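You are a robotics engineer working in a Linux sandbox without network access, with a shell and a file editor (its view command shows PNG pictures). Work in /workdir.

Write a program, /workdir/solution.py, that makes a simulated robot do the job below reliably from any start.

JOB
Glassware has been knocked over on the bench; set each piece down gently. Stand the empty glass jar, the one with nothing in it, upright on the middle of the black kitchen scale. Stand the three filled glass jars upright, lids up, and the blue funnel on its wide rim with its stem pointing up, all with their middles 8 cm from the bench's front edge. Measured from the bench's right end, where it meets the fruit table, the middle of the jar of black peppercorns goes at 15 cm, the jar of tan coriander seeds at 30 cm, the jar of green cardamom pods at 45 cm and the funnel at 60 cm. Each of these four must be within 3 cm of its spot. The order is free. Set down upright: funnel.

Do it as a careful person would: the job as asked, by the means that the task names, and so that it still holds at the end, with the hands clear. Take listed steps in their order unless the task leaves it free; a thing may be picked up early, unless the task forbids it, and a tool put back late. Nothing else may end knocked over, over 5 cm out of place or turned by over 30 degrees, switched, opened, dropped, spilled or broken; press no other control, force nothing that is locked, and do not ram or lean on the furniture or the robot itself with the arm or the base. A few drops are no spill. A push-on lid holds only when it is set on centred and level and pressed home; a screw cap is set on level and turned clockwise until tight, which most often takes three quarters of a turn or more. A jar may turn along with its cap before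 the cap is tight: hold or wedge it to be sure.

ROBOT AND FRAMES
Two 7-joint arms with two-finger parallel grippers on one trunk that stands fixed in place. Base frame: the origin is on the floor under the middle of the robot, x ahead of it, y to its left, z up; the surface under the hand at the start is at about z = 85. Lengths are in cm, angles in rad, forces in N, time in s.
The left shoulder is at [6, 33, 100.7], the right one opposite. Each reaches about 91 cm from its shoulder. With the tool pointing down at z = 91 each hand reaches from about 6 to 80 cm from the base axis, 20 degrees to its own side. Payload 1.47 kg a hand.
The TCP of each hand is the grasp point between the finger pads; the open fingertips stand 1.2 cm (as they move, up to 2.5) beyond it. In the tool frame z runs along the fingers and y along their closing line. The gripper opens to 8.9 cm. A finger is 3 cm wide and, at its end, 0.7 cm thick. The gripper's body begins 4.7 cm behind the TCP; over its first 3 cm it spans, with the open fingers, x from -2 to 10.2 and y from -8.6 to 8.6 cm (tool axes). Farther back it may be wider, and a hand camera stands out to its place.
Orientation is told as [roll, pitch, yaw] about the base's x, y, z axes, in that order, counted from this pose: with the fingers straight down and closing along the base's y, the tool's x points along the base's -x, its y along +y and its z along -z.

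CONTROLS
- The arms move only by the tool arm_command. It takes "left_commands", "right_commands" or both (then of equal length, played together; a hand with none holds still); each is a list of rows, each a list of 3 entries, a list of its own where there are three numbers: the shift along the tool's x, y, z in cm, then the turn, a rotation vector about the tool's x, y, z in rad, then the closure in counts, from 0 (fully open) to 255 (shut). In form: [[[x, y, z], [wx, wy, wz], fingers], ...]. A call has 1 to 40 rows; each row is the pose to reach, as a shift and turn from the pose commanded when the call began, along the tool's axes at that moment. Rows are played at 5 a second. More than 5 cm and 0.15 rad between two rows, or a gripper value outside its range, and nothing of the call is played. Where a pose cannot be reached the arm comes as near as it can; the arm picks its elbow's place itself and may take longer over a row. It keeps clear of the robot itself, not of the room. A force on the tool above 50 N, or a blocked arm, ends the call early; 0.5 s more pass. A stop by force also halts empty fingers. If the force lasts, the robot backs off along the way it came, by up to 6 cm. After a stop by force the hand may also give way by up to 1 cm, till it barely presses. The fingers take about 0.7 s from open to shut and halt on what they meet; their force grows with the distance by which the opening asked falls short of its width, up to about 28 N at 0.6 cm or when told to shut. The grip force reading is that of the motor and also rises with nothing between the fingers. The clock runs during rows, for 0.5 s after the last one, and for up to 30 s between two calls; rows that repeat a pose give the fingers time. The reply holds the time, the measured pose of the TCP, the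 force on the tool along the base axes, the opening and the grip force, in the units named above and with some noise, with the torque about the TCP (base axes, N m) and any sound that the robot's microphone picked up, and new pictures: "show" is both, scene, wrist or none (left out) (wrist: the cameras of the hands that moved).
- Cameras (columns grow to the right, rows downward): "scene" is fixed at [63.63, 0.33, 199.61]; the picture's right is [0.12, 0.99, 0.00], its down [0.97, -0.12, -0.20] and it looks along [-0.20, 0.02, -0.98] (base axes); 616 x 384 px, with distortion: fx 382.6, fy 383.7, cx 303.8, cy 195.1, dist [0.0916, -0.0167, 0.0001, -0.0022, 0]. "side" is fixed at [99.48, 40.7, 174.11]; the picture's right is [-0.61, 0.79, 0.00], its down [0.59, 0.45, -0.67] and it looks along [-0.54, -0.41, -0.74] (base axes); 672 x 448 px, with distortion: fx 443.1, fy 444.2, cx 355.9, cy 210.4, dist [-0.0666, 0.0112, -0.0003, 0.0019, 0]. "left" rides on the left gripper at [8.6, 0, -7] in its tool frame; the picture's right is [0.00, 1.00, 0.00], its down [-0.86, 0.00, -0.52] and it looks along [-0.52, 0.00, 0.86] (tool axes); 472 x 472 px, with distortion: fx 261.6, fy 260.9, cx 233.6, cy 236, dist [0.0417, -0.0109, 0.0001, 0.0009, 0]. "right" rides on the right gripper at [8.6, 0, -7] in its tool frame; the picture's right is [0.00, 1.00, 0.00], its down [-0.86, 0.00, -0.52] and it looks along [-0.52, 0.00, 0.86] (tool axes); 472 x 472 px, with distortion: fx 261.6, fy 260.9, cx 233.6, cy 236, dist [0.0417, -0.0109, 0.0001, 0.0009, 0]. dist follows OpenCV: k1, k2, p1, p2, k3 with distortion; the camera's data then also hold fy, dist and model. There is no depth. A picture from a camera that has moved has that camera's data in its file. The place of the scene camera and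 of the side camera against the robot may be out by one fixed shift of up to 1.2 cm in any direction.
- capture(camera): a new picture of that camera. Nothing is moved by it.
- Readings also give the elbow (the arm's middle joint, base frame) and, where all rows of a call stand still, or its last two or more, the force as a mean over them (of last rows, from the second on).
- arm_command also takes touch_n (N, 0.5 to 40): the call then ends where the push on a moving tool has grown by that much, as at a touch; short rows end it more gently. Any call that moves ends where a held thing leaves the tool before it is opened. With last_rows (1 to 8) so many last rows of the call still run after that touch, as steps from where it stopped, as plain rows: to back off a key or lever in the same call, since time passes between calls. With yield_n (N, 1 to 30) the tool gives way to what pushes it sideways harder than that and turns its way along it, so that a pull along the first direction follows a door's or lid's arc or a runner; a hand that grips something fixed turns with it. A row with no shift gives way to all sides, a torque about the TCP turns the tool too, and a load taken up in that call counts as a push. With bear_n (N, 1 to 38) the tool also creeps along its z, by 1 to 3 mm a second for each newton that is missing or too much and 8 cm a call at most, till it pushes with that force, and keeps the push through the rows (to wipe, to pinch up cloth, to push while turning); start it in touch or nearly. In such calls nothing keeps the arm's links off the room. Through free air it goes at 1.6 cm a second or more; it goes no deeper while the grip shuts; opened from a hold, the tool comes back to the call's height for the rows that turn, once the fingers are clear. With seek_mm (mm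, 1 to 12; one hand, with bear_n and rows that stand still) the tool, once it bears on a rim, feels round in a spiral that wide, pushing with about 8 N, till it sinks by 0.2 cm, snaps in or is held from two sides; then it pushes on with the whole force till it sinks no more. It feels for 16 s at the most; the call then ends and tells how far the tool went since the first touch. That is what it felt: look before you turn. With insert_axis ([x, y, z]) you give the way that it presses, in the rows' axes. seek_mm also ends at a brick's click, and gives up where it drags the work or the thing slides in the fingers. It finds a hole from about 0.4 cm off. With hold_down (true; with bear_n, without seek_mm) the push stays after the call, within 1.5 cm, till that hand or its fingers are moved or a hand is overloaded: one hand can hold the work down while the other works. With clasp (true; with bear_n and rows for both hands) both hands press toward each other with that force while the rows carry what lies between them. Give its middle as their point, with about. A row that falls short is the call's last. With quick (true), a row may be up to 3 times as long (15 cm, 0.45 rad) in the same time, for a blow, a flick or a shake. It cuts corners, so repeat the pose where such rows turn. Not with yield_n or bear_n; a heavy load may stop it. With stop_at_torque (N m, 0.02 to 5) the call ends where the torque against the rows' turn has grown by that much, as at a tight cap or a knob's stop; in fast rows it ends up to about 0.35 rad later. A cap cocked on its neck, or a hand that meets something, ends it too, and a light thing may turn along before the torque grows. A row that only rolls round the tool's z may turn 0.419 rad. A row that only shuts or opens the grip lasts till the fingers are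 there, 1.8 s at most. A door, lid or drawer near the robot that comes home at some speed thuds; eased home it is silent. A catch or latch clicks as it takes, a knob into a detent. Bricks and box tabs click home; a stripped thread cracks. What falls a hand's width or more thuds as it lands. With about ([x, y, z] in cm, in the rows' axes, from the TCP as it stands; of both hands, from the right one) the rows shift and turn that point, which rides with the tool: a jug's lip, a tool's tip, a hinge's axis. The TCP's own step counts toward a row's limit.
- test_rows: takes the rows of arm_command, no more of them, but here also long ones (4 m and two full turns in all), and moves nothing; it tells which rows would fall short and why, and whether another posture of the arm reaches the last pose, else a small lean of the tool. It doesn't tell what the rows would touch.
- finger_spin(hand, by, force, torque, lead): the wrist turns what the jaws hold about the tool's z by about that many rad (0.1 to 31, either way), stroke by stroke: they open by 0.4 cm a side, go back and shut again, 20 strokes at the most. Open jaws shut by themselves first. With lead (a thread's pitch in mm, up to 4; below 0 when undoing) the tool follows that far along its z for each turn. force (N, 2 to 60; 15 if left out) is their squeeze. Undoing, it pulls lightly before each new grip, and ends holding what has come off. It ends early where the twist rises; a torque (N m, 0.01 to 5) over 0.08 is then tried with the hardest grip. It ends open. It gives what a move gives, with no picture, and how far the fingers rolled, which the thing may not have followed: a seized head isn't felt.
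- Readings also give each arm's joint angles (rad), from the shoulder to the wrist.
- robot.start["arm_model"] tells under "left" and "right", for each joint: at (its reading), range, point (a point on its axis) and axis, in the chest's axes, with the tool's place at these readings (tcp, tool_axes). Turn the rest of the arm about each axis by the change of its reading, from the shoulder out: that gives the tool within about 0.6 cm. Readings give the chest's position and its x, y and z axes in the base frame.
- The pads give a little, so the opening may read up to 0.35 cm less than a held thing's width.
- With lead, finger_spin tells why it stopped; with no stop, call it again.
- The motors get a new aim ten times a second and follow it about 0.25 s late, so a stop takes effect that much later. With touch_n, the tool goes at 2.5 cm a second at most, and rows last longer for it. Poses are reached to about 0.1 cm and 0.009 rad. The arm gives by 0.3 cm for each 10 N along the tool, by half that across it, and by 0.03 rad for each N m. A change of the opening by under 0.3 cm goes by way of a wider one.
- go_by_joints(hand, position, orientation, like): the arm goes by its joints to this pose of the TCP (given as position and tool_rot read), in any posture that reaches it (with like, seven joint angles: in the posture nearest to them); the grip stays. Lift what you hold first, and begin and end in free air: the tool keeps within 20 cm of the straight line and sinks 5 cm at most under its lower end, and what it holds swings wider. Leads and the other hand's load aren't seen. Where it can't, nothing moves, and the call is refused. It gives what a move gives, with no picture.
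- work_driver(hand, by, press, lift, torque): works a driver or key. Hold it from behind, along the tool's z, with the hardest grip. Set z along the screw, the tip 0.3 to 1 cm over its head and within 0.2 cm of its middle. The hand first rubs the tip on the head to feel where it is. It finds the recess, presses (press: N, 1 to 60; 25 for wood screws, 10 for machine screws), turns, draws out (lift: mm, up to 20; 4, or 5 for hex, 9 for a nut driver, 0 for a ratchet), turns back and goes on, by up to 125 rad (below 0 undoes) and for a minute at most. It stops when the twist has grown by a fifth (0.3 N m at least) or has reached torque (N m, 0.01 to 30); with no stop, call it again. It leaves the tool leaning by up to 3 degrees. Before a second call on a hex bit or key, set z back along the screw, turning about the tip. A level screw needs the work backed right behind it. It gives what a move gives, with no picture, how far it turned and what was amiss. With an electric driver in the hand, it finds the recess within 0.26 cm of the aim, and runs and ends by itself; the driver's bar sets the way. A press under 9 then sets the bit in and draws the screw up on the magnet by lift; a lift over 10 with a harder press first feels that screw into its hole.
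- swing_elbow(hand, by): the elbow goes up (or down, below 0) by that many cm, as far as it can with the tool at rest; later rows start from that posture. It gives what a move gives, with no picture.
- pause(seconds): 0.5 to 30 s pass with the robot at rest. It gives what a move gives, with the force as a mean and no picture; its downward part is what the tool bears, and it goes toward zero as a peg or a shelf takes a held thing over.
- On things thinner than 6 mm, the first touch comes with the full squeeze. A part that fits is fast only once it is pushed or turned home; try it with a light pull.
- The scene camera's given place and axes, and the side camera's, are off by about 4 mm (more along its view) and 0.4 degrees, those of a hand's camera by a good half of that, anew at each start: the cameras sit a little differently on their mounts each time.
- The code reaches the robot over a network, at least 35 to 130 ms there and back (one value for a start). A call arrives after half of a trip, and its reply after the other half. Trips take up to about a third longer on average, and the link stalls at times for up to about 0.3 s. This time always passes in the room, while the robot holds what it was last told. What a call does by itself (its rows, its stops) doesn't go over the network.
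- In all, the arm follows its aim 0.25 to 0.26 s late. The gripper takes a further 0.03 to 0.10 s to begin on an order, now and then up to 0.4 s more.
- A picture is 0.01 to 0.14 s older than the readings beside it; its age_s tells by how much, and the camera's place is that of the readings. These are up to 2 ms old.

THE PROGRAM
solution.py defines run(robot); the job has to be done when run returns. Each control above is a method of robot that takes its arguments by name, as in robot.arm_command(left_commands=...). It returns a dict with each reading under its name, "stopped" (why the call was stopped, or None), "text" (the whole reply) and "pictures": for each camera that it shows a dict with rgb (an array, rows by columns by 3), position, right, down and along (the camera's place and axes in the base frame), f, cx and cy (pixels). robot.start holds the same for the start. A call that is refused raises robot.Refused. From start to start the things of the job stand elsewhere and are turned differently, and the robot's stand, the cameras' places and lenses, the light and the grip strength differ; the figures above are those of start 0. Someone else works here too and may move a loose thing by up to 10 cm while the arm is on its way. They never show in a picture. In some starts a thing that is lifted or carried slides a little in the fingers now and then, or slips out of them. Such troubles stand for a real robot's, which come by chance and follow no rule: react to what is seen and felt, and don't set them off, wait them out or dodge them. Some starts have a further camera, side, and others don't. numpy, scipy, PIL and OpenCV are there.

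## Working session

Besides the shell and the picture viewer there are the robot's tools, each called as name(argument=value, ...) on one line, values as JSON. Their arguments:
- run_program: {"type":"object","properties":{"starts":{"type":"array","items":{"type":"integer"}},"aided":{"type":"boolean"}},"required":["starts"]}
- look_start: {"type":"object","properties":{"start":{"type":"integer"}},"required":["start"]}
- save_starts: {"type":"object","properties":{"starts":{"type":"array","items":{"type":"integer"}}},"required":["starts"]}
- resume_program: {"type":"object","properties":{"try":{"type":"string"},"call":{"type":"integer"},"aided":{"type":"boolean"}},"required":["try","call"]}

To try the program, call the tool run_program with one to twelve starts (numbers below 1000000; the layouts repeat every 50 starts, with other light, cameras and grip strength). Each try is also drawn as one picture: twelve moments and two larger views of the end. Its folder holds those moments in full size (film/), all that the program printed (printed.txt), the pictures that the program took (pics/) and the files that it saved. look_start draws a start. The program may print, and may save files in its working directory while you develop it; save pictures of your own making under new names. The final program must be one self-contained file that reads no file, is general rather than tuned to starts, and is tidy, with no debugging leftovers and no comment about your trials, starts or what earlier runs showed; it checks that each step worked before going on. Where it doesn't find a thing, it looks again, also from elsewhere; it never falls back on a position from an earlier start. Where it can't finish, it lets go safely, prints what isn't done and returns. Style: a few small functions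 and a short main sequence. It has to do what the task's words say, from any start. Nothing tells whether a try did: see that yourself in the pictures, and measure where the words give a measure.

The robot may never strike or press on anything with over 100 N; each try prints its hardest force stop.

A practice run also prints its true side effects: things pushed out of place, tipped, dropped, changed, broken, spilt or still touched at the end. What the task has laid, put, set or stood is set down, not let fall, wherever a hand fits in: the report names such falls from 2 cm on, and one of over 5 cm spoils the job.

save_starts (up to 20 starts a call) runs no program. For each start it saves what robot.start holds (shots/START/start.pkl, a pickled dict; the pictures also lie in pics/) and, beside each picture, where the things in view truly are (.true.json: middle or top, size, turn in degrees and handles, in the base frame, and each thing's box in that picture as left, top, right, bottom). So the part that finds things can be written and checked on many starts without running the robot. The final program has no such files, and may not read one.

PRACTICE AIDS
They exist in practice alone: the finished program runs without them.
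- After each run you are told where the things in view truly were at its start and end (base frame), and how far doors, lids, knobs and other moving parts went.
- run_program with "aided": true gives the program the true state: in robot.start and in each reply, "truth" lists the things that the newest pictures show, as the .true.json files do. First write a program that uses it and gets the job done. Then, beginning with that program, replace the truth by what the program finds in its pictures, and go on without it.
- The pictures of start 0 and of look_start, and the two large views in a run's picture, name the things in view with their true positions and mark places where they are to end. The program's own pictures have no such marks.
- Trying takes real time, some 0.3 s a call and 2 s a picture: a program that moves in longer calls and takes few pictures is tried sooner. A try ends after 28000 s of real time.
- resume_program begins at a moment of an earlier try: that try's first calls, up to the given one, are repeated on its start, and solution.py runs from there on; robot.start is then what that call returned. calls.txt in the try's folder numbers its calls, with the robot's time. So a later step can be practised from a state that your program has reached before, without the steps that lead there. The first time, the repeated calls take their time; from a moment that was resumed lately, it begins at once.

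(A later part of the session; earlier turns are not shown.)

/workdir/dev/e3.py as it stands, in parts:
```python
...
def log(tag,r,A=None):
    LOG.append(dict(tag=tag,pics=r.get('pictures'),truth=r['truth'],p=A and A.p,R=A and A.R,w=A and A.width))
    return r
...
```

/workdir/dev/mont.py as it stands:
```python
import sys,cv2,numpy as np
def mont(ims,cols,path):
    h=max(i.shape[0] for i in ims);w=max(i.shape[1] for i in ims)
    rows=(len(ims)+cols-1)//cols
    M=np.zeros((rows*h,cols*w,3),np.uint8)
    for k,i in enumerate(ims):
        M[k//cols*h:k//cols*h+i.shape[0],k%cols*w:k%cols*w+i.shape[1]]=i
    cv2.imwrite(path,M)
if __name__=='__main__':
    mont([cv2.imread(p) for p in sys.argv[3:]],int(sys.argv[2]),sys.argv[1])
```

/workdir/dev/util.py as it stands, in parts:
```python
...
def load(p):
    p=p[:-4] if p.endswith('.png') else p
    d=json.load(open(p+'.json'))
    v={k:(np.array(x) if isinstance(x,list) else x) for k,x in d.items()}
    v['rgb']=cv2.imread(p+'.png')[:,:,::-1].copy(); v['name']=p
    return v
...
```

run_program(starts=[1,2,4,7,9,12,16,18], aided=true)

```text
start 1: the program ran to its end; ended at 109 s after 61 calls; force stops 0; side effects: none; picture: runs/006_start1/film.png
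truly, at the start (base frame, cm): glass spice jar middle [53.1, 1.9, 87.7], turned -90.0 degrees; kitchen scale pan top [40.8, 28.0, 86.8], turned -90.0 degrees; glass spice jar middle [54.1, -13.8, 87.7], turned -90.0 degrees; packing bench top [40.0, 50.0, 85.0], turned -90.0 degrees; glass spice jar middle [62.0, -25.1, 87.7], turned 0.0 degrees; glass spice jar middle [71.4, -26.3, 89.6], turned 68.0 degrees; funnel middle [73.3, 19.4, 87.4], turned -8.0 degrees; kitchen scale tare button middle [30.4, 22.5, 86.9], slid to -0.0 (shut 0.0, open 0.2); lid middle [48.8, 1.9, 87.7], turned -90.0 degrees
truly, at the end (base frame, cm): glass spice jar middle [40.6, 28.0, 91.4], turned -30.0 degrees; kitchen scale pan top [40.8, 28.0, 86.8], turned -90.0 degrees; glass spice jar middle [34.5, -7.0, 89.6], turned -107.0 degrees; packing bench top [40.0, 50.0, 85.0], turned -90.0 degrees; glass spice jar middle [35.0, -22.7, 89.6], turned -70.0 degrees; glass spice jar middle [35.0, -37.0, 89.6], turned 38.0 degrees; funnel middle [73.3, 19.4, 87.4], turned -8.0 degrees; lid middle [35.0, -37.0, 93.9], turned 38.0 degrees; lid middle [40.6, 28.0, 95.7], turned -30.0 degrees; lid middle [35.0, -22.7, 93.9], turned -70.0 degrees; kitchen scale middle [39.0, 28.0, 85.9], turned -90.0 degrees; kitchen scale tare button middle [30.4, 22.5, 86.9], slid to -0.0 (shut 0.0, open 0.2); flour scoop middle [64.0, 42.5, 87.1], turned 0.0 degrees; chickpea tub middle [62.0, 55.0, 88.8], turned -90.0 degrees; lid middle [34.5, -7.0, 93.9], turned -107.0 degrees; papaya middle [59.7, -68.2, 94.7], turned -172.0 degrees
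truly, parts that move: kitchen scale tare button slides from 0 (shut) to 2 (open) mm: -0 at the start, -0 to -0 on the way, -0 at the end; cash box lid turns from 0 (shut) to 105 (open) degrees: -0 at the start, -0 to -0 on the way, -0 at the end; cash box key turns from 0 (shut) to -90 (open) degrees: -90 at the start, -90 to -90 on the way, -90 at the end
===== right [71.4, -26.3, 89.6] 68.0 0
   at [71.4, -26.3, 89.6] 68.0 0 in tool [-1.19 -0.12  3.22] 8.86 None None 18.6
   lift [71.2, -26.3, 96.3] 68.0 1 in tool [-1.18  0.02  3.21] 5.34 None None 22.0
   over [35.0, -36.9, 94.8] 38.0 1 in tool [-1.23 -0.02  3.27] 5.34 None None 26.3
   down [35.1, -37.0, 89.7] 38.0 1 in tool [-1.2  -0.04  3.19] 5.34 stopped in row 13 (right hand): the force on the tool changed by as much as was asked; the commanded pose now lies on the row's line, as far along as  None 29.5
   off [35.0, -37.0, 89.6] 38.0 0 in tool [-1.91  0.05 12.33] 8.91 None None 32.4
===== right [62.0, -25.1, 87.7] 0.0 90
   at [62.0, -25.1, 87.7] 0.0 90 in tool [0.33 0.06 1.24] 8.91 None None 41.1
   lift [61.9, -25.3, 94.3] 1.0 90 in tool [0.19 0.03 1.19] 5.32 None None 43.9
   over [35.1, -22.7, 95.0] -69.0 0 in tool [ 0.21 -0.    1.19] 5.32 None None 47.6
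   down [35.0, -22.7, 89.7] -70.0 0 in tool [0.19 0.04 1.14] 5.32 stopped in row 13 (right hand): the force on the tool changed by as much as was asked; the commanded pose now lies on the row's line, as far along as  None 50.7
   off [35.0, -22.7, 89.6] -70.0 0 in tool [ 1.68 -0.02  9.54] 8.82 None None 53.5
===== right [54.1, -13.8, 87.7] -90.0 90
   at [54.1, -13.8, 87.7] -90.0 90 in tool [ 0.73 -0.11  1.17] 8.82 None None 61.5
   lift [54.4, -13.8, 94.8] -90.0 91 in tool [0.69 0.   1.26] 5.23 None None 64.8
   over [34.7, -7.0, 94.4] -107.0 1 in tool [0.7  0.03 1.26] 5.23 None None 68.7
   down [34.5, -7.0, 89.7] -107.0 1 in tool [0.71 0.05 1.21] 5.23 stopped in row 11 (right hand): the force on the tool changed by as much as was asked; the commanded pose now lies on the row's line, as far along as  None 71.5
   off [34.5, -7.0, 89.6] -107.0 0 in tool [2.24 0.01 9.76] 8.85 None None 74.4
===== left [53.1, 1.9, 87.7] -90.0 90
   at [53.1, 1.9, 87.7] -90.0 90 in tool [0.67 0.06 1.03] 8.86 None None 84.5
   lift [53.1, 1.9, 94.9] -89.0 90 in tool [ 0.66 -0.04  1.02] 5.39 None None 87.9
   over [40.5, 28.0, 96.7] -30.0 0 in tool [0.63 0.04 1.05] 5.39 None None 91.7
   down [40.5, 28.0, 91.5] -30.0 1 in tool [ 0.64 -0.04  1.04] 5.39 stopped in row 13 (left hand): the force on the tool changed by as much as was asked; the commanded pose now lies on the row's line, as far along as t None 94.8
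   off [40.6, 28.0, 91.4] -30.0 0 in tool [2.24 0.02 9.54] 8.89 None None 97.7

start 2: the program ran to its end; ended at 124 s after 62 calls; force stops 0; side effects: none; picture: runs/006_start2/film.png
truly, at the start (base frame, cm): glass spice jar middle [48.1, -3.1, 87.7], turned -90.0 degrees; kitchen scale pan top [35.8, 23.0, 86.8], turned -90.0 degrees; glass spice jar middle [49.1, -18.9, 87.7], turned -90.0 degrees; packing bench top [35.0, 45.0, 85.0], turned -90.0 degrees; glass spice jar middle [57.0, -30.2, 87.7], turned 0.0 degrees; glass spice jar middle [67.4, -33.5, 89.6], turned 56.0 degrees; funnel middle [68.3, 14.4, 87.4], turned -8.0 degrees; lid middle [43.8, -3.1, 87.7], turned -90.0 degrees; lid middle [44.9, -18.8, 87.7], turned -90.0 degrees; cash box lid middle [62.9, -13.0, 91.6], turned to -0.0 degrees (shut 0.0, open 105.0); cash box key middle [54.6, -12.7, 87.6], turned to -90.0 degrees (shut 0.0, open -90.0); kitchen scale middle [34.0, 23.0, 85.9], turned -90.0 degrees
truly, at the end (base frame, cm): glass spice jar middle [35.3, 23.1, 91.4], turned -30.0 degrees; kitchen scale pan top [35.8, 23.0, 86.8], turned -90.0 degrees; glass spice jar middle [48.7, -16.9, 87.6], turned -93.0 degrees; packing bench top [35.0, 45.0, 85.0], turned -90.0 degrees; glass spice jar middle [56.8, -30.0, 87.7], turned 0.0 degrees; glass spice jar middle [67.3, -32.9, 89.6], turned 54.0 degrees; funnel middle [68.3, 14.4, 87.4], turned -8.0 degrees; lid middle [35.3, 23.1, 95.7], turned -30.0 degrees; kitchen scale middle [34.0, 23.0, 85.9], turned -90.0 degrees; lid middle [56.8, -34.3, 87.7], turned 0.0 degrees; chickpea tub middle [57.0, 50.0, 88.8], turned -90.0 degrees; flour scoop middle [59.0, 37.5, 87.1], turned 0.0 degrees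; lid middle [67.3, -32.9, 93.9], turned 54.0 degrees; lid middle [44.5, -16.7, 87.6], turned -93.0 degrees; kitchen scale tare button middle [25.4, 17.5, 86.9], slid to -0.0 (shut 0.0, open 0.2); papaya middle [54.7, -73.2, 94.7], turned -172.0 degrees
truly, parts that move: cash box lid turns from 0 (shut) to 105 (open) degrees: -0 at the start, -0 to -0 on the way, -0 at the end; cash box key turns from 0 (shut) to -90 (open) degrees: -90 at the start, -90 to -90 on the way, -90 at the end; kitchen scale tare button slides from 0 (shut) to 2 (open) mm: -0 at the start, -0 to -0 on the way, -0 at the end
===== right [67.4, -33.5, 89.6] 56.0 0
   at [67.4, -33.5, 89.6] 56.0 0 in tool [-1.17 -0.05  3.21] 8.89 None None 20.9
   lift [67.4, -32.8, 89.7] 54.0 1 in tool [-3.58 -0.75  9.77] 4.66 None None 23.6
   over [67.3, -32.9, 89.6] 54.0 0 in tool [-1.53 -1.29 10.57] 0.01 stopped in row 3 (right hand): the held thing left the tool; the commanded pose is now the measured one None 24.7
   down [57.0, -30.2, 87.7] 0.0 90 in tool [ 15.09 -23.63   9.78] 0.01 None None 40.6
   off [49.1, -18.9, 87.7] -90.0 90 in tool [  2.74 -29.49  14.17] 8.86 None None 44.5
===== right [57.0, -30.2, 87.7] 0.0 90
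   at [57.0, -30.2, 87.7] 0.0 90 in tool [ 0.57 -0.    1.2 ] 8.86 None None 53.1
   lift [56.8, -30.0, 87.7] 0.0 90 in tool [-4.32 -0.32  6.29] 0.0 stopped in row 4 (right hand): the held thing left the tool; the commanded pose is now the measured one None 56.5
   over [49.1, -18.8, 87.7] -90.0 90 in tool [11.59 19.13  0.06] 0.0 None None 60.3
   down [49.1, -18.8, 87.7] -90.0 90 in tool [ 6.93 19.1  -4.71] 0.0 None None 63.7
   off [49.1, -18.8, 87.7] -90.0 90 in tool [ 8.39 19.15  3.74] 8.9 None None 67.0
===== right [49.1, -18.9, 87.7] -90.0 90
   at [49.1, -18.8, 87.7] -90.0 90 in tool [ 0.26 -0.15  1.16] 8.9 None None 74.9
   lift [48.7, -16.9, 87.6] -93.0 91 in tool [-4.78 -2.02  5.86] 0.0 stopped in row 4 (right hand): the held thing left the tool; the commanded pose is now the measured one None 79.0
   over [48.7, -16.9, 87.6] -93.0 91 in tool [19.04  4.94 -7.3 ] 0.0 None None 82.8
   down [48.7, -16.9, 87.6] -93.0 91 in tool [ 14.52   4.81 -12.02] 0.0 None None 86.1
   off [48.7, -16.9, 87.6] -93.0 91 in tool [15.81  4.87 -3.75] 8.89 None None 89.2
===== left [48.1, -3.1, 87.7] -90.0 90
   at [48.1, -3.1, 87.7] -90.0 90 in tool [0.5  0.15 1.1 ] 8.87 None None 100.5
   lift [48.0, -3.0, 94.7] -90.0 90 in tool [ 0.48 -0.01  1.2 ] 5.4 None None 103.2
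   over [35.3, 22.8, 96.5] -29.0 1 in tool [0.5  0.02 1.15] 5.4 None None 107.0
   down [35.3, 23.1, 91.5] -30.0 1 in tool [ 0.47 -0.02  1.17] 5.4 stopped in row 12 (left hand): the force on the tool changed by as much as was asked; the commanded pose now lies on the row's line, as far along as t None 110.0
   off [35.3, 23.1, 91.4] -30.0 0 in tool [ 1.86 -0.04  9.69] 8.88 None None 112.9

start 4: the program ran to its end; ended at 112 s after 61 calls; force stops 0; side effects: none; picture: runs/006_start4/film.png
truly, at the start (base frame, cm): glass spice jar middle [48.1, -3.1, 87.7], turned -90.0 degrees; kitchen scale pan top [35.8, 23.0, 86.8], turned -90.0 degrees; glass spice jar middle [49.1, -18.9, 87.7], turned -90.0 degrees; packing bench top [35.0, 45.0, 85.0], turned -90.0 degrees; glass spice jar middle [57.0, -30.2, 87.7], turned 0.0 degrees; glass spice jar middle [64.9, -32.8, 89.6], turned -28.0 degrees; funnel middle [68.3, 14.4, 87.4], turned -8.0 degrees; lid middle [43.8, -3.1, 87.7], turned -90.0 degrees
truly, at the end (base frame, cm): glass spice jar middle [35.4, 23.1, 91.4], turned -28.0 degrees; kitchen scale pan top [35.8, 23.0, 86.8], turned -90.0 degrees; glass spice jar middle [29.6, -11.9, 89.6], turned -105.0 degrees; packing bench top [35.0, 45.0, 85.0], turned -90.0 degrees; glass spice jar middle [29.8, -27.6, 89.6], turned -70.0 degrees; glass spice jar middle [29.7, -41.8, 89.6], turned -59.0 degrees; funnel middle [68.3, 14.4, 87.4], turned -8.0 degrees; lid middle [29.7, -41.8, 93.9], turned -59.0 degrees; lid middle [29.8, -27.6, 93.9], turned -70.0 degrees; lid middle [35.4, 23.1, 95.7], turned -28.0 degrees; kitchen scale middle [34.0, 23.0, 85.9], turned -90.0 degrees; chickpea tub middle [57.0, 50.0, 88.8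], turned -90.0 degrees; lid middle [29.6, -11.9, 93.9], turned -105.0 degrees; flour scoop middle [59.0, 37.5, 87.1], turned 0.0 degrees; kitchen scale tare button middle [25.4, 17.5, 86.9], slid to -0.0 (shut 0.0, open 0.2)
truly, parts that move: kitchen scale tare button slides from 0 (shut) to 2 (open) mm: -0 at the start, -0 to -0 on the way, -0 at the end; cash box lid turns from 0 (shut) to 105 (open) degrees: -0 at the start, -0 to -0 on the way, -0 at the end; cash box key turns from 0 (shut) to -90 (open) degrees: -90 at the start, -90 to -90 on the way, -90 at the end
===== right [64.9, -32.8, 89.6] -28.0 0
   at [64.9, -32.8, 89.6] -28.0 0 in tool [-1.56  0.02  3.14] 8.86 None None 20.8
   lift [64.4, -32.8, 97.0] -28.0 1 in tool [-1.42  0.06  2.96] 5.39 None None 24.2
   over [29.8, -41.9, 94.4] -58.0 0 in tool [-1.4   0.01  3.08] 5.39 None None 28.6
   down [29.7, -41.7, 89.7] -59.0 0 in tool [-1.43 -0.02  2.97] 5.39 stopped in row 12 (right hand): the force on the tool changed by as much as was asked; the commanded pose now lies on the row's line, as far along as  None 31.6
   off [29.7, -41.8, 89.6] -59.0 0 in tool [-2.02  0.13 12.01] 8.85 None None 35.3
===== right [57.0, -30.2, 87.7] 0.0 90
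   at [57.0, -30.2, 87.7] 0.0 90 in tool [ 0.44 -0.01  1.27] 8.85 None None 44.0
   lift [57.1, -30.0, 94.3] 0.0 90 in tool [ 0.4  -0.04  1.29] 5.3 None None 47.2
   over [30.1, -27.6, 94.7] -69.0 0 in tool [0.46 0.02 1.34] 5.3 None None 50.9
   down [29.8, -27.6, 89.7] -70.0 0 in tool [ 0.4  -0.02  1.31] 5.3 stopped in row 13 (right hand): the force on the tool changed by as much as was asked; the commanded pose now lies on the row's line, as far along as  None 54.0
   off [29.8, -27.6, 89.6] -70.0 0 in tool [ 1.96 -0.08  9.77] 8.83 None None 56.9
===== right [49.1, -18.9, 87.7] -90.0 90
   at [49.1, -18.8, 87.7] -90.0 90 in tool [0.63 0.09 0.91] 8.83 None None 64.8
   lift [49.0, -18.9, 95.1] -90.0 90 in tool [0.6  0.04 0.95] 5.22 None None 67.7
   over [29.9, -12.2, 94.8] -105.0 1 in tool [ 0.59 -0.03  1.02] 5.22 None None 71.4
   down [29.6, -11.9, 89.7] -105.0 0 in tool [0.61 0.01 0.93] 5.22 stopped in row 12 (right hand): the force on the tool changed by as much as was asked; the commanded pose now lies on the row's line, as far along as  None 74.5
   off [29.6, -11.9, 89.6] -105.0 0 in tool [ 2.06 -0.11  9.47] 8.88 None None 77.4
===== left [48.1, -3.1, 87.7] -90.0 90
   at [48.1, -3.1, 87.7] -90.0 90 in tool [ 0.61 -0.22  1.26] 8.87 None None 87.2
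   lift [48.2, -2.9, 94.8] -91.0 90 in tool [0.62 0.03 1.33] 5.36 None None 90.0
   over [35.5, 23.0, 96.4] -28.0 1 in tool [0.63 0.03 1.32] 5.36 None None 93.8
   down [35.4, 23.1, 91.5] -28.0 0 in tool [ 0.62 -0.01  1.26] 5.36 stopped in row 12 (left hand): the force on the tool changed by as much as was asked; the commanded pose now lies on the row's line, as far along as t None 96.8
   off [35.4, 23.1, 91.4] -28.0 0 in tool [2.12 0.04 9.62] 8.89 None None 99.7

start 7: the program ran to its end; ended at 111 s after 61 calls; force stops 0; side effects: none; picture: runs/006_start7/film.png
truly, at the start (base frame, cm): glass spice jar middle [48.1, 1.9, 87.7], turned -90.0 degrees; kitchen scale pan top [35.8, 28.0, 86.8], turned -90.0 degrees; glass spice jar middle [49.1, -13.9, 87.7], turned -90.0 degrees; packing bench top [35.0, 50.0, 85.0], turned -90.0 degrees; glass spice jar middle [57.0, -25.2, 87.7], turned 0.0 degrees; glass spice jar middle [69.7, -24.0, 89.6], turned 52.0 degrees; funnel middle [68.3, 19.4, 87.4], turned -8.0 degrees; lid middle [43.9, 1.9, 87.7], turned -90.0 degrees; kitchen scale tare button middle [25.4, 22.5, 86.9], slid to -0.0 (shut 0.0, open 0.2); kitchen scale middle [34.0, 28.0, 85.9], turned -90.0 degrees
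truly, at the end (base frame, cm): glass spice jar middle [35.3, 28.0, 91.4], turned -29.0 degrees; kitchen scale pan top [35.8, 28.0, 86.8], turned -90.0 degrees; glass spice jar middle [29.5, -7.0, 89.6], turned -107.0 degrees; packing bench top [35.0, 50.0, 85.0], turned -90.0 degrees; glass spice jar middle [30.0, -22.2, 89.6], turned -70.0 degrees; glass spice jar middle [30.1, -36.9, 89.6], turned 23.0 degrees; funnel middle [68.3, 19.4, 87.4], turned -8.0 degrees; lid middle [30.1, -36.9, 93.9], turned 23.0 degrees; lid middle [35.3, 28.0, 95.7], turned -29.0 degrees; lid middle [30.0, -22.2, 93.9], turned -70.0 degrees; kitchen scale middle [34.0, 28.0, 85.9], turned -90.0 degrees; kitchen scale tare button middle [25.4, 22.5, 86.9], slid to -0.0 (shut 0.0, open 0.2); flour scoop middle [59.0, 42.5, 87.1], turned 0.0 degrees; chickpea tub middle [57.0, 55.0, 88.8], turned -90.0 degrees; papaya middle [54.7, -68.2, 94.7], turned -172.0 degrees; papaya middle [38.4, -69.5, 86.1], turned 89.0 degrees
truly, parts that move: kitchen scale tare button slides from 0 (shut) to 2 (open) mm: -0 at the start, -0 to -0 on the way, -0 at the end; cash box lid turns from 0 (shut) to 105 (open) degrees: -0 at the start, -0 to -0 on the way, -0 at the end; cash box key turns from 0 (shut) to -90 (open) degrees: -90 at the start, -90 to -90 on the way, -90 at the end
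===== right [69.7, -24.0, 89.6] 52.0 0
   at [69.7, -24.0, 89.6] 52.0 0 in tool [-1.17 -0.04  3.19] 8.9 None None 19.9
   lift [69.7, -24.2, 96.0] 53.0 0 in tool [-1.23 -0.02  3.5 ] 5.3 None None 22.7
   over [30.0, -36.9, 94.3] 22.0 0 in tool [-1.26 -0.01  3.5 ] 5.3 None None 27.4
   down [30.1, -36.9, 89.7] 23.0 0 in tool [-1.22 -0.04  3.45] 5.3 stopped in row 12 (right hand): the force on the tool changed by as much as was asked; the commanded pose now lies on the row's line, as far along as  None 30.4
   off [30.1, -36.9, 89.6] 23.0 0 in tool [-2.03 -0.05 12.5 ] 8.81 None None 33.3
===== right [57.0, -25.2, 87.7] 0.0 90
   at [57.0, -25.2, 87.7] 0.0 90 in tool [0.54 0.1  0.93] 8.81 None None 42.1
   lift [57.1, -25.1, 95.2] 0.0 90 in tool [ 0.61 -0.06  1.01] 5.29 None None 45.5
   over [29.7, -22.4, 94.6] -70.0 1 in tool [ 0.63 -0.03  0.96] 5.29 None None 50.0
   down [30.1, -22.2, 89.7] -70.0 0 in tool [0.63 0.04 0.95] 5.29 stopped in row 12 (right hand): the force on the tool changed by as much as was asked; the commanded pose now lies on the row's line, as far along as  None 53.0
   off [30.0, -22.2, 89.6] -70.0 0 in tool [2.18 0.05 9.42] 8.87 None None 56.1
===== right [49.1, -13.9, 87.7] -90.0 90
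   at [49.1, -13.8, 87.7] -90.0 90 in tool [ 0.49 -0.1   1.15] 8.87 None None 64.0
   lift [49.3, -14.0, 94.6] -90.0 90 in tool [0.49 0.04 1.27] 5.23 None None 67.3
   over [29.3, -6.9, 94.8] -108.0 1 in tool [0.43 0.01 1.21] 5.23 None None 71.0
   down [29.5, -7.0, 89.7] -107.0 0 in tool [0.46 0.   1.19] 5.23 stopped in row 13 (right hand): the force on the tool changed by as much as was asked; the commanded pose now lies on the row's line, as far along as  None 74.2
   off [29.5, -7.0, 89.6] -107.0 0 in tool [ 1.75 -0.17  9.63] 8.88 None None 77.1
===== left [48.1, 1.9, 87.7] -90.0 90
   at [48.1, 1.9, 87.7] -90.0 90 in tool [0.43 0.14 1.2 ] 8.88 None None 86.8
   lift [48.0, 1.9, 94.6] -89.0 90 in tool [ 0.49 -0.04  1.19] 5.42 None None 89.5
   over [35.3, 27.9, 96.3] -29.0 1 in tool [0.46 0.01 1.21] 5.42 None None 93.4
   down [35.3, 28.0, 91.5] -29.0 0 in tool [ 0.46 -0.01  1.15] 5.42 stopped in row 12 (left hand): the force on the tool changed by as much as was asked; the commanded pose now lies on the row's line, as far along as t None 96.3
   off [35.3, 28.0, 91.4] -29.0 0 in tool [1.88 0.04 9.67] 8.88 None None 99.3

start 9: the program ran to its end; ended at 120 s after 62 calls; force stops 0; side effects: none; picture: runs/006_start9/film.png
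truly, at the start (base frame, cm): glass spice jar middle [48.1, 6.9, 87.7], turned -90.0 degrees; kitchen scale pan top [35.8, 33.0, 86.8], turned -90.0 degrees; glass spice jar middle [49.1, -8.8, 87.7], turned -90.0 degrees; packing bench top [35.0, 55.0, 85.0], turned -90.0 degrees; glass spice jar middle [57.0, -20.2, 87.7], turned 0.0 degrees; glass spice jar middle [66.3, -23.8, 89.6], turned -156.0 degrees; funnel middle [68.3, 24.4, 87.4], turned -8.0 degrees; lid middle [44.9, -8.8, 87.7], turned -90.0 degrees; lid middle [57.0, -24.4, 87.7], turned 0.0 degrees; lid middle [66.3, -23.8, 93.9], turned -156.0 degrees; cash box key middle [54.6, -2.7, 87.6], turned to -90.0 degrees (shut 0.0, open -90.0)
truly, at the end (base frame, cm): glass spice jar middle [48.7, 6.8, 87.7], turned -90.0 degrees; kitchen scale pan top [35.8, 33.0, 86.8], turned -90.0 degrees; glass spice jar middle [29.1, -1.9, 89.6], turned -105.0 degrees; packing bench top [35.0, 55.0, 85.0], turned -90.0 degrees; glass spice jar middle [56.1, -21.4, 87.7], turned -1.0 degrees; glass spice jar middle [30.0, -31.9, 89.6], turned 173.0 degrees; funnel middle [68.3, 24.4, 87.4], turned -8.0 degrees; lid middle [30.0, -31.9, 93.9], turned 173.0 degrees; kitchen scale middle [34.0, 33.0, 85.9], turned -90.0 degrees; kitchen scale tare button middle [25.4, 27.5, 86.9], slid to -0.0 (shut 0.0, open 0.2); papaya middle [54.7, -63.2, 94.7], turned -172.0 degrees; papaya middle [38.4, -64.5, 86.1], turned 89.0 degrees; flour scoop middle [59.0, 47.5, 87.1], turned 0.0 degrees; lid middle [56.0, -25.7, 87.7], turned -1.0 degrees; papaya middle [30.3, -65.3, 84.5], turned -90.0 degrees; chickpea tub middle [57.0, 60.0, 88.8], turned -90.0 degrees
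truly, parts that move: cash box key turns from 0 (shut) to -90 (open) degrees: -90 at the start, -90 to -90 on the way, -90 at the end; kitchen scale tare button slides from 0 (shut) to 2 (open) mm: -0 at the start, -0 to -0 on the way, -0 at the end; cash box lid turns from 0 (shut) to 105 (open) degrees: -0 at the start, -0 to -0 on the way, -0 at the end
===== right [66.3, -23.8, 89.6] -156.0 0
   at [66.3, -23.8, 89.6] -156.0 0 in tool [-1.18  0.01  3.04] 8.86 None None 21.2
   lift [66.1, -23.7, 96.7] -156.0 0 in tool [-1.22  0.01  3.01] 5.36 None None 24.4
   over [29.9, -32.0, 95.0] 174.0 0 in tool [-1.21 -0.01  3.01] 5.36 None None 28.8
   down [30.0, -31.9, 89.7] 174.0 0 in tool [-1.15  0.01  2.99] 5.36 stopped in row 13 (right hand): the force on the tool changed by as much as was asked; the commanded pose now lies on the row's line, as far along as  None 32.0
   off [30.0, -31.9, 89.6] 173.0 0 in tool [-1.93 -0.07 11.78] 8.89 None None 35.7
===== right [57.0, -20.2, 87.7] 0.0 90
   at [57.0, -20.2, 87.7] 0.0 90 in tool [ 0.4  -0.1   1.24] 8.89 None None 44.9
   lift [56.6, -21.2, 88.0] 7.0 95 in tool [-5.02 -0.41  5.05] 5.28 None None 48.2
   over [56.1, -21.4, 87.7] -1.0 90 in tool [-5.14  1.75  5.7 ] 0.04 stopped in row 3 (right hand): the held thing left the tool; the commanded pose is now the measured one None 49.3
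   down [30.0, -31.9, 89.6] 173.0 0 in tool [-10.66  -0.19  10.49] 0.04 None None 60.7
   off [30.0, -31.9, 89.6] 173.0 0 in tool [-9.23 -0.01 19.03] 8.87 None None 63.8
===== right [49.1, -8.8, 87.7] -90.0 90
   at [49.1, -8.8, 87.7] -90.0 90 in tool [ 0.63 -0.02  1.44] 8.87 None None 71.8
   lift [49.5, -8.9, 94.6] -90.0 90 in tool [0.55 0.02 1.49] 5.23 None None 75.1
   over [29.3, -2.1, 94.0] -105.0 3 in tool [0.88 0.01 1.86] 5.21 None None 79.0
   down [29.3, -1.9, 89.7] -105.0 3 in tool [ 0.93 -0.02  1.87] 5.21 stopped in row 11 (right hand): the force on the tool changed by as much as was asked; the commanded pose now lies on the row's line, as far along as  None 81.8
   off [29.1, -1.9, 89.6] -105.0 0 in tool [ 2.25 -0.07 10.69] 8.87 None None 84.5
===== left [48.1, 6.9, 87.7] -90.0 90
   at [48.1, 6.9, 87.7] -90.0 90 in tool [0.5  0.17 1.22] 8.87 None None 94.4
   lift [48.7, 6.8, 87.7] -90.0 90 in tool [-4.1   0.    6.61] 0.0 stopped in row 4 (left hand): the held thing left the tool; the commanded pose is now the measured one None 97.7
   over [48.7, 6.8, 87.7] -90.0 90 in tool [16.21 26.12 -1.85] 0.0 None None 101.5
   down [48.7, 6.8, 87.7] -90.0 90 in tool [11.53 26.32 -6.89] 0.0 None None 104.9
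   off [48.7, 6.8, 87.7] -90.0 90 in tool [12.86 26.27  1.62] 8.86 None None 108.0

start 12: the program ran to its end; ended at 115 s after 63 calls; force stops 0; side effects: none; picture: runs/006_start12/film.png
truly, at the start (base frame, cm): glass spice jar middle [48.1, 1.9, 87.7], turned -90.0 degrees; kitchen scale pan top [35.8, 28.0, 86.8], turned -90.0 degrees; glass spice jar middle [49.1, -13.9, 87.7], turned -90.0 degrees; packing bench top [35.0, 50.0, 85.0], turned -90.0 degrees; glass spice jar middle [57.0, -25.2, 87.7], turned 0.0 degrees; glass spice jar middle [68.2, -23.6, 89.6], turned -81.0 degrees; funnel middle [68.3, 19.4, 87.4], turned -8.0 degrees; lid middle [43.9, 1.9, 87.7], turned -90.0 degrees; lid middle [44.9, -13.8, 87.7], turned -90.0 degrees; kitchen scale tare button middle [25.4, 22.5, 86.9], slid to -0.0 (shut 0.0, open 0.2); kitchen scale middle [34.0, 28.0, 85.9], turned -90.0 degrees
truly, at the end (base frame, cm): glass spice jar middle [35.4, 28.0, 91.4], turned -28.0 degrees; kitchen scale pan top [35.8, 28.0, 86.8], turned -90.0 degrees; glass spice jar middle [29.5, -7.0, 89.6], turned -108.0 degrees; packing bench top [35.0, 50.0, 85.0], turned -90.0 degrees; glass spice jar middle [29.9, -22.3, 89.6], turned -45.0 degrees; glass spice jar middle [30.2, -37.3, 89.6], turned -111.0 degrees; funnel middle [68.3, 19.4, 87.4], turned -8.0 degrees; lid middle [30.2, -37.3, 93.9], turned -111.0 degrees; lid middle [35.4, 28.0, 95.7], turned -28.0 degrees; lid middle [29.9, -22.3, 93.9], turned -45.0 degrees; kitchen scale middle [34.0, 28.0, 85.9], turned -90.0 degrees; kitchen scale tare button middle [25.4, 22.5, 86.9], slid to -0.0 (shut 0.0, open 0.2); flour scoop middle [59.0, 42.5, 87.1], turned 0.0 degrees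; chickpea tub middle [57.0, 55.0, 88.8], turned -90.0 degrees; papaya middle [54.7, -68.2, 94.7], turned -172.0 degrees; papaya middle [38.4, -69.5, 86.1], turned 89.0 degrees
truly, parts that move: kitchen scale tare button slides from 0 (shut) to 2 (open) mm: -0 at the start, -0 to -0 on the way, -0 at the end; cash box lid turns from 0 (shut) to 105 (open) degrees: -0 at the start, -0 to -0 on the way, -0 at the end; cash box key turns from 0 (shut) to -90 (open) degrees: -90 at the start, -90 to -90 on the way, -90 at the end
ommanded pose now lies on the row's line, as far along as t None 21.6
   lift [68.5, -23.4, 95.4] -81.0 1 in tool [-1.28  0.02  4.15] 5.08 None None 24.9
   over [29.9, -37.2, 93.7] -111.0 0 in tool [-1.29  0.09  4.14] 5.08 None None 29.7
   down [30.2, -37.3, 89.7] -111.0 0 in tool [-1.3   0.03  4.05] 5.08 stopped in row 10 (right hand): the force on the tool changed by as much as was asked; the commanded pose now lies on the row's line, as far along as  None 32.3
   off [30.2, -37.3, 89.6] -111.0 0 in tool [-1.93 -0.06 13.16] 8.84 None None 35.2
===== right [57.0, -25.2, 87.7] 0.0 90
MOVED at pre [ 57.  -25.2  87.7] {'name': 'glass spice jar', 'centre': [55.9, -25.2, 87.6], 'size': [5.4, 5.4, 9.3], 'yaw': 1.0, 'tilt': 91, 'foot_top_z': [83.7, 91.5]}
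   at [55.9, -25.2, 87.6] 1.0 91 in tool [0.75 0.1  1.37] 8.84 None None 45.8
   lift [55.9, -24.9, 94.6] 1.0 91 in tool [ 0.73 -0.04  1.42] 5.24 None None 49.0
   over [30.0, -22.4, 94.5] -45.0 1 in tool [0.75 0.01 1.41] 5.24 None None 52.8
   down [29.9, -22.4, 89.7] -45.0 1 in tool [0.76 0.02 1.39] 5.24 stopped in row 12 (right hand): the force on the tool changed by as much as was asked; the commanded pose now lies on the row's line, as far along as  None 55.7
   off [29.9, -22.3, 89.6] -45.0 0 in tool [ 2.16 -0.11  9.65] 8.87 None None 58.7
===== right [49.1, -13.9, 87.7] -90.0 90
   at [49.1, -13.8, 87.7] -90.0 90 in tool [ 0.34 -0.13  1.16] 8.87 None None 67.2
   lift [48.7, -14.1, 94.3] -90.0 90 in tool [ 0.28 -0.02  1.19] 5.24 None None 70.2
   over [29.3, -6.8, 94.7] -108.0 1 in tool [0.33 0.01 1.25] 5.24 None None 74.1
   down [29.5, -7.0, 89.7] -108.0 1 in tool [0.27 0.   1.2 ] 5.24 stopped in row 12 (right hand): the force on the tool changed by as much as was asked; the commanded pose now lies on the row's line, as far along as  None 77.0
   off [29.5, -7.0, 89.6] -108.0 0 in tool [1.84 0.   9.54] 8.87 None None 80.0
===== left [48.1, 1.9, 87.7] -90.0 90
   at [48.1, 1.9, 87.7] -90.0 90 in tool [0.88 0.26 1.27] 8.89 None None 89.9
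   lift [48.8, 1.9, 95.0] -90.0 90 in tool [ 0.86 -0.03  1.34] 5.37 None None 92.8
   over [35.7, 27.9, 96.2] -28.0 1 in tool [0.92 0.03 1.27] 5.37 None None 97.3
   down [35.5, 28.0, 91.5] -28.0 0 in tool [0.9  0.07 1.28] 5.37 stopped in row 12 (left hand): the force on the tool changed by as much as was asked; the commanded pose now lies on the row's line, as far along as t None 100.2
   off [35.4, 28.0, 91.4] -28.0 0 in tool [ 2.4  -0.09  9.75] 8.89 None None 103.1

start 16: the program ran to its end; ended at 109 s after 61 calls; force stops 0; side effects: none; picture: runs/006_start16/film.png
truly, at the start (base frame, cm): glass spice jar middle [53.1, -3.1, 87.7], turned -90.0 degrees; kitchen scale pan top [40.8, 23.0, 86.8], turned -90.0 degrees; glass spice jar middle [54.1, -18.8, 87.7], turned -90.0 degrees; packing bench top [40.0, 45.0, 85.0], turned -90.0 degrees; glass spice jar middle [62.0, -30.2, 87.7], turned 0.0 degrees; glass spice jar middle [71.9, -32.3, 89.6], turned 142.0 degrees; funnel middle [73.3, 14.4, 87.4], turned -8.0 degrees; lid middle [48.8, -3.1, 87.7], turned -90.0 degrees; lid middle [49.9, -18.8, 87.7], turned -90.0 degrees; cash box key middle [59.6, -12.7, 87.6], turned to -90.0 degrees (shut 0.0, open -90.0); cash box lid middle [67.9, -13.0, 91.6], turned to -0.0 degrees (shut 0.0, open 105.0); kitchen scale tare button middle [30.4, 17.5, 86.9], slid to -0.0 (shut 0.0, open 0.2); kitchen scale middle [39.0, 23.0, 85.9], turned -90.0 degrees
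truly, at the end (base frame, cm): glass spice jar middle [40.4, 23.1, 91.4], turned -30.0 degrees; kitchen scale pan top [40.8, 23.0, 86.8], turned -90.0 degrees; glass spice jar middle [34.6, -12.0, 89.6], turned -104.0 degrees; packing bench top [40.0, 45.0, 85.0], turned -90.0 degrees; glass spice jar middle [35.0, -27.7, 89.6], turned -70.0 degrees; glass spice jar middle [34.9, -42.0, 89.6], turned 112.0 degrees; funnel middle [73.3, 14.4, 87.4], turned -8.0 degrees; lid middle [34.9, -42.0, 93.9], turned 112.0 degrees; lid middle [35.0, -27.7, 93.9], turned -70.0 degrees; lid middle [40.4, 23.1, 95.7], turned -30.0 degrees; kitchen scale middle [39.0, 23.0, 85.9], turned -90.0 degrees; lid middle [34.6, -12.0, 93.9], turned -104.0 degrees; kitchen scale tare button middle [30.4, 17.5, 86.9], slid to -0.0 (shut 0.0, open 0.2); chickpea tub middle [62.0, 50.0, 88.8], turned -90.0 degrees; flour scoop middle [64.0, 37.5, 87.1], turned 0.0 degrees
truly, parts that move: cash box key turns from 0 (shut) to -90 (open) degrees: -90 at the start, -90 to -90 on the way, -90 at the end; cash box lid turns from 0 (shut) to 105 (open) degrees: -0 at the start, -0 to -0 on the way, -0 at the end; kitchen scale tare button slides from 0 (shut) to 2 (open) mm: -0 at the start, -0 to -0 on the way, -0 at the end
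===== right [71.9, -32.3, 89.6] 142.0 0
   at [71.9, -32.3, 89.6] 142.0 0 in tool [-1.34  0.1   3.38] 8.89 None None 19.7
   lift [71.8, -32.3, 96.4] 142.0 0 in tool [-1.35  0.04  3.32] 5.32 None None 22.4
   over [35.0, -41.8, 94.3] 112.0 0 in tool [-1.35  0.04  3.32] 5.32 None None 27.0
   down [34.9, -42.0, 89.7] 112.0 0 in tool [-1.31  0.04  3.29] 5.32 stopped in row 12 (right hand): the force on the tool changed by as much as was asked; the commanded pose now lies on the row's line, as far along as  None 29.9
   off [34.9, -42.0, 89.6] 112.0 0 in tool [-1.94  0.09 12.19] 8.88 None None 32.8
===== right [62.0, -30.2, 87.7] 0.0 90
   at [62.0, -30.2, 87.7] 0.0 90 in tool [0.38 0.11 1.29] 8.88 None None 41.4
   lift [62.0, -30.1, 94.4] 1.0 90 in tool [0.4  0.05 1.44] 5.3 None None 44.2
   over [35.1, -27.8, 94.3] -70.0 1 in tool [0.4  0.03 1.37] 5.3 None None 47.9
   down [35.0, -27.7, 89.7] -70.0 0 in tool [0.37 0.03 1.41] 5.3 stopped in row 12 (right hand): the force on the tool changed by as much as was asked; the commanded pose now lies on the row's line, as far along as  None 50.9
   off [35.0, -27.7, 89.6] -70.0 0 in tool [ 1.8  -0.08  9.89] 8.84 None None 53.8
===== right [54.1, -18.8, 87.7] -90.0 90
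   at [54.1, -18.8, 87.7] -90.0 90 in tool [0.74 0.1  1.28] 8.84 None None 61.7
   lift [54.5, -18.9, 94.9] -90.0 91 in tool [ 0.75 -0.02  1.39] 5.16 None None 64.6
   over [34.4, -11.8, 94.3] -103.0 1 in tool [ 0.71 -0.03  1.35] 5.16 None None 68.5
   down [34.6, -12.0, 89.7] -104.0 0 in tool [ 0.71 -0.02  1.34] 5.16 stopped in row 11 (right hand): the force on the tool changed by as much as was asked; the commanded pose now lies on the row's line, as far along as  None 71.3
   off [34.6, -12.0, 89.6] -104.0 0 in tool [ 2.11 -0.18  9.7 ] 8.9 None None 74.3
===== left [53.1, -3.1, 87.7] -90.0 90
   at [53.1, -3.1, 87.7] -90.0 90 in tool [ 0.46 -0.01  1.13] 8.86 None None 84.3
   lift [53.1, -3.1, 94.7] -90.0 90 in tool [ 0.51 -0.05  1.17] 5.4 None None 87.0
   over [40.4, 22.9, 96.6] -30.0 0 in tool [ 0.48 -0.03  1.13] 5.4 None None 90.8
   down [40.4, 23.1, 91.5] -30.0 0 in tool [ 0.47 -0.05  1.1 ] 5.4 stopped in row 13 (left hand): the force on the tool changed by as much as was asked; the commanded pose now lies on the row's line, as far along as t None 93.9
   off [40.4, 23.1, 91.4] -30.0 0 in tool [1.81 0.08 9.58] 8.89 None None 96.8

start 18: the program ran to its end; ended at 121 s after 61 calls; force stops 0; side effects: none; picture: runs/006_start18/film.png
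truly, at the start (base frame, cm): glass spice jar middle [48.1, 11.9, 87.7], turned -90.0 degrees; kitchen scale pan top [35.8, 38.0, 86.8], turned -90.0 degrees; glass spice jar middle [49.1, -3.8, 87.7], turned -90.0 degrees; packing bench top [35.0, 60.0, 85.0], turned -90.0 degrees; glass spice jar middle [57.0, -15.1, 87.7], turned 0.0 degrees; glass spice jar middle [68.2, -14.5, 89.6], turned 154.0 degrees; funnel middle [68.3, 29.4, 87.4], turned -8.0 degrees; lid middle [44.9, -3.8, 87.7], turned -90.0 degrees; lid middle [43.8, 11.9, 87.7], turned -90.0 degrees
truly, at the end (base frame, cm): glass spice jar middle [35.5, 37.9, 91.4], turned -28.0 degrees; kitchen scale pan top [35.8, 38.0, 86.8], turned -90.0 degrees; glass spice jar middle [29.5, 3.0, 89.6], turned -106.0 degrees; packing bench top [35.0, 60.0, 85.0], turned -90.0 degrees; glass spice jar middle [47.8, -16.5, 87.7], turned -1.0 degrees; glass spice jar middle [30.1, -27.1, 89.6], turned 124.0 degrees; funnel middle [68.3, 29.4, 87.4], turned -8.0 degrees; lid middle [35.5, 37.9, 95.7], turned -28.0 degrees; lid middle [30.1, -27.1, 93.9], turned 124.0 degrees; kitchen scale middle [34.0, 38.0, 85.9], turned -90.0 degrees; kitchen scale tare button middle [25.4, 32.5, 86.9], slid to -0.0 (shut 0.0, open 0.2); papaya middle [54.7, -58.2, 94.7], turned -172.0 degrees; papaya middle [38.5, -59.5, 86.1], turned 89.0 degrees; papaya middle [30.3, -60.3, 84.5], turned -90.0 degrees; lid middle [47.8, -20.8, 87.7], turned -1.0 degrees; flour scoop middle [59.0, 52.5, 87.1], turned 0.0 degrees
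truly, parts that move: kitchen scale tare button slides from 0 (shut) to 2 (open) mm: -0 at the start, -0 to -0 on the way, -0 at the end; cash box lid turns from 0 (shut) to 105 (open) degrees: -0 at the start, -0 to -0 on the way, -0 at the end; cash box key turns from 0 (shut) to -90 (open) degrees: -90 at the start, -90 to -90 on the way, -90 at the end
===== right [68.2, -14.5, 89.6] 154.0 0
   at [68.2, -14.5, 89.6] 154.0 0 in tool [-1.17  0.02  3.36] 8.89 None None 22.7
   lift [68.4, -14.4, 96.9] 154.0 0 in tool [-1.06 -0.01  3.25] 5.35 None None 25.5
   over [30.0, -26.9, 94.4] 124.0 1 in tool [-1.1   0.05  3.27] 5.35 None None 30.4
   down [30.1, -27.1, 89.7] 124.0 0 in tool [-1.15 -0.    3.23] 5.35 stopped in row 12 (right hand): the force on the tool changed by as much as was asked; the commanded pose now lies on the row's line, as far along as  None 33.4
   off [30.1, -27.1, 89.6] 124.0 0 in tool [-1.88  0.1  12.22] 8.86 None None 36.5
===== right [57.0, -15.1, 87.7] 0.0 90
   at [57.0, -15.1, 87.7] 0.0 90 in tool [0.46 0.1  1.27] 8.86 None None 46.2
   lift [57.0, -15.1, 94.6] 2.0 91 in tool [ 0.45 -0.02  1.26] 5.32 None None 49.6
   over [47.8, -16.5, 87.7] -1.0 90 in tool [-1.43  7.63  8.59] 0.02 stopped in row 12 (right hand): the held thing left the tool; the commanded pose is now the measured one None 52.7
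   down [30.1, -27.1, 89.6] 124.0 0 in tool [-10.83   0.01  10.41] 0.02 None None 58.3
   off [30.1, -27.1, 89.6] 124.0 0 in tool [-9.37 -0.1  18.82] 8.87 None None 61.6
===== right [49.1, -3.8, 87.7] -90.0 90
   at [49.1, -3.8, 87.7] -90.0 90 in tool [ 0.45 -0.04  1.  ] 8.87 None None 70.0
   lift [48.9, -3.9, 94.8] -90.0 90 in tool [0.45 0.05 1.1 ] 5.26 None None 73.4
   over [29.4, 3.0, 94.6] -105.0 2 in tool [0.56 0.02 1.24] 5.23 None None 77.4
   down [29.6, 3.0, 89.7] -106.0 1 in tool [0.61 0.06 1.23] 5.23 stopped in row 12 (right hand): the force on the tool changed by as much as was asked; the commanded pose now lies on the row's line, as far along as  None 80.4
   off [29.5, 3.0, 89.6] -106.0 0 in tool [ 2.08 -0.09  9.78] 8.89 None None 83.5
===== left [48.1, 11.9, 87.7] -90.0 90
   at [48.1, 11.9, 87.7] -90.0 90 in tool [ 0.5  -0.12  1.04] 8.89 None None 93.7
   lift [47.9, 11.8, 94.9] -90.0 90 in tool [0.52 0.05 0.97] 5.35 None None 97.2
   over [35.3, 37.9, 96.8] -28.0 0 in tool [ 0.55 -0.02  0.99] 5.35 None None 101.0
   down [35.5, 37.9, 91.5] -28.0 0 in tool [0.48 0.05 0.98] 5.35 stopped in row 13 (left hand): the force on the tool changed by as much as was asked; the commanded pose now lies on the row's line, as far along as t None 104.3
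   off [35.5, 37.9, 91.4] -28.0 0 in tool [ 2.04 -0.    9.47] 8.87 None None 107.5
```

```bash
cd /workdir; cat >> dev/util.py <<'E'
def loadlog(run):
    L=pickle.load(open(f'{run}/log.pkl','rb')); return L
def surveys(run):
    L=loadlog(run); out=[]; prev=None
    for e in L:
        if e['tag']=='survey':
            if prev!='survey': out.append(dict(views=[],truth=None))
            for k,v in e['pics'].items():
                v['cam']=k; out[-1]['views'].append(v)
                if k=='scene': out[-1]['truth']=e['truth']
        prev=e['tag']
    return out
E
cat > dev/t3.py <<'E'
from util import *
S=surveys('runs/006_start4'); S2=surveys('runs/006_start9')
mont([v['rgb'][:,:,::-1] for v in S[0]['views']+S2[1]['views'] if v['cam']!='scene'],4,'out/a.png')
E
python3 dev/t3.py
```

```text
(no output)
```

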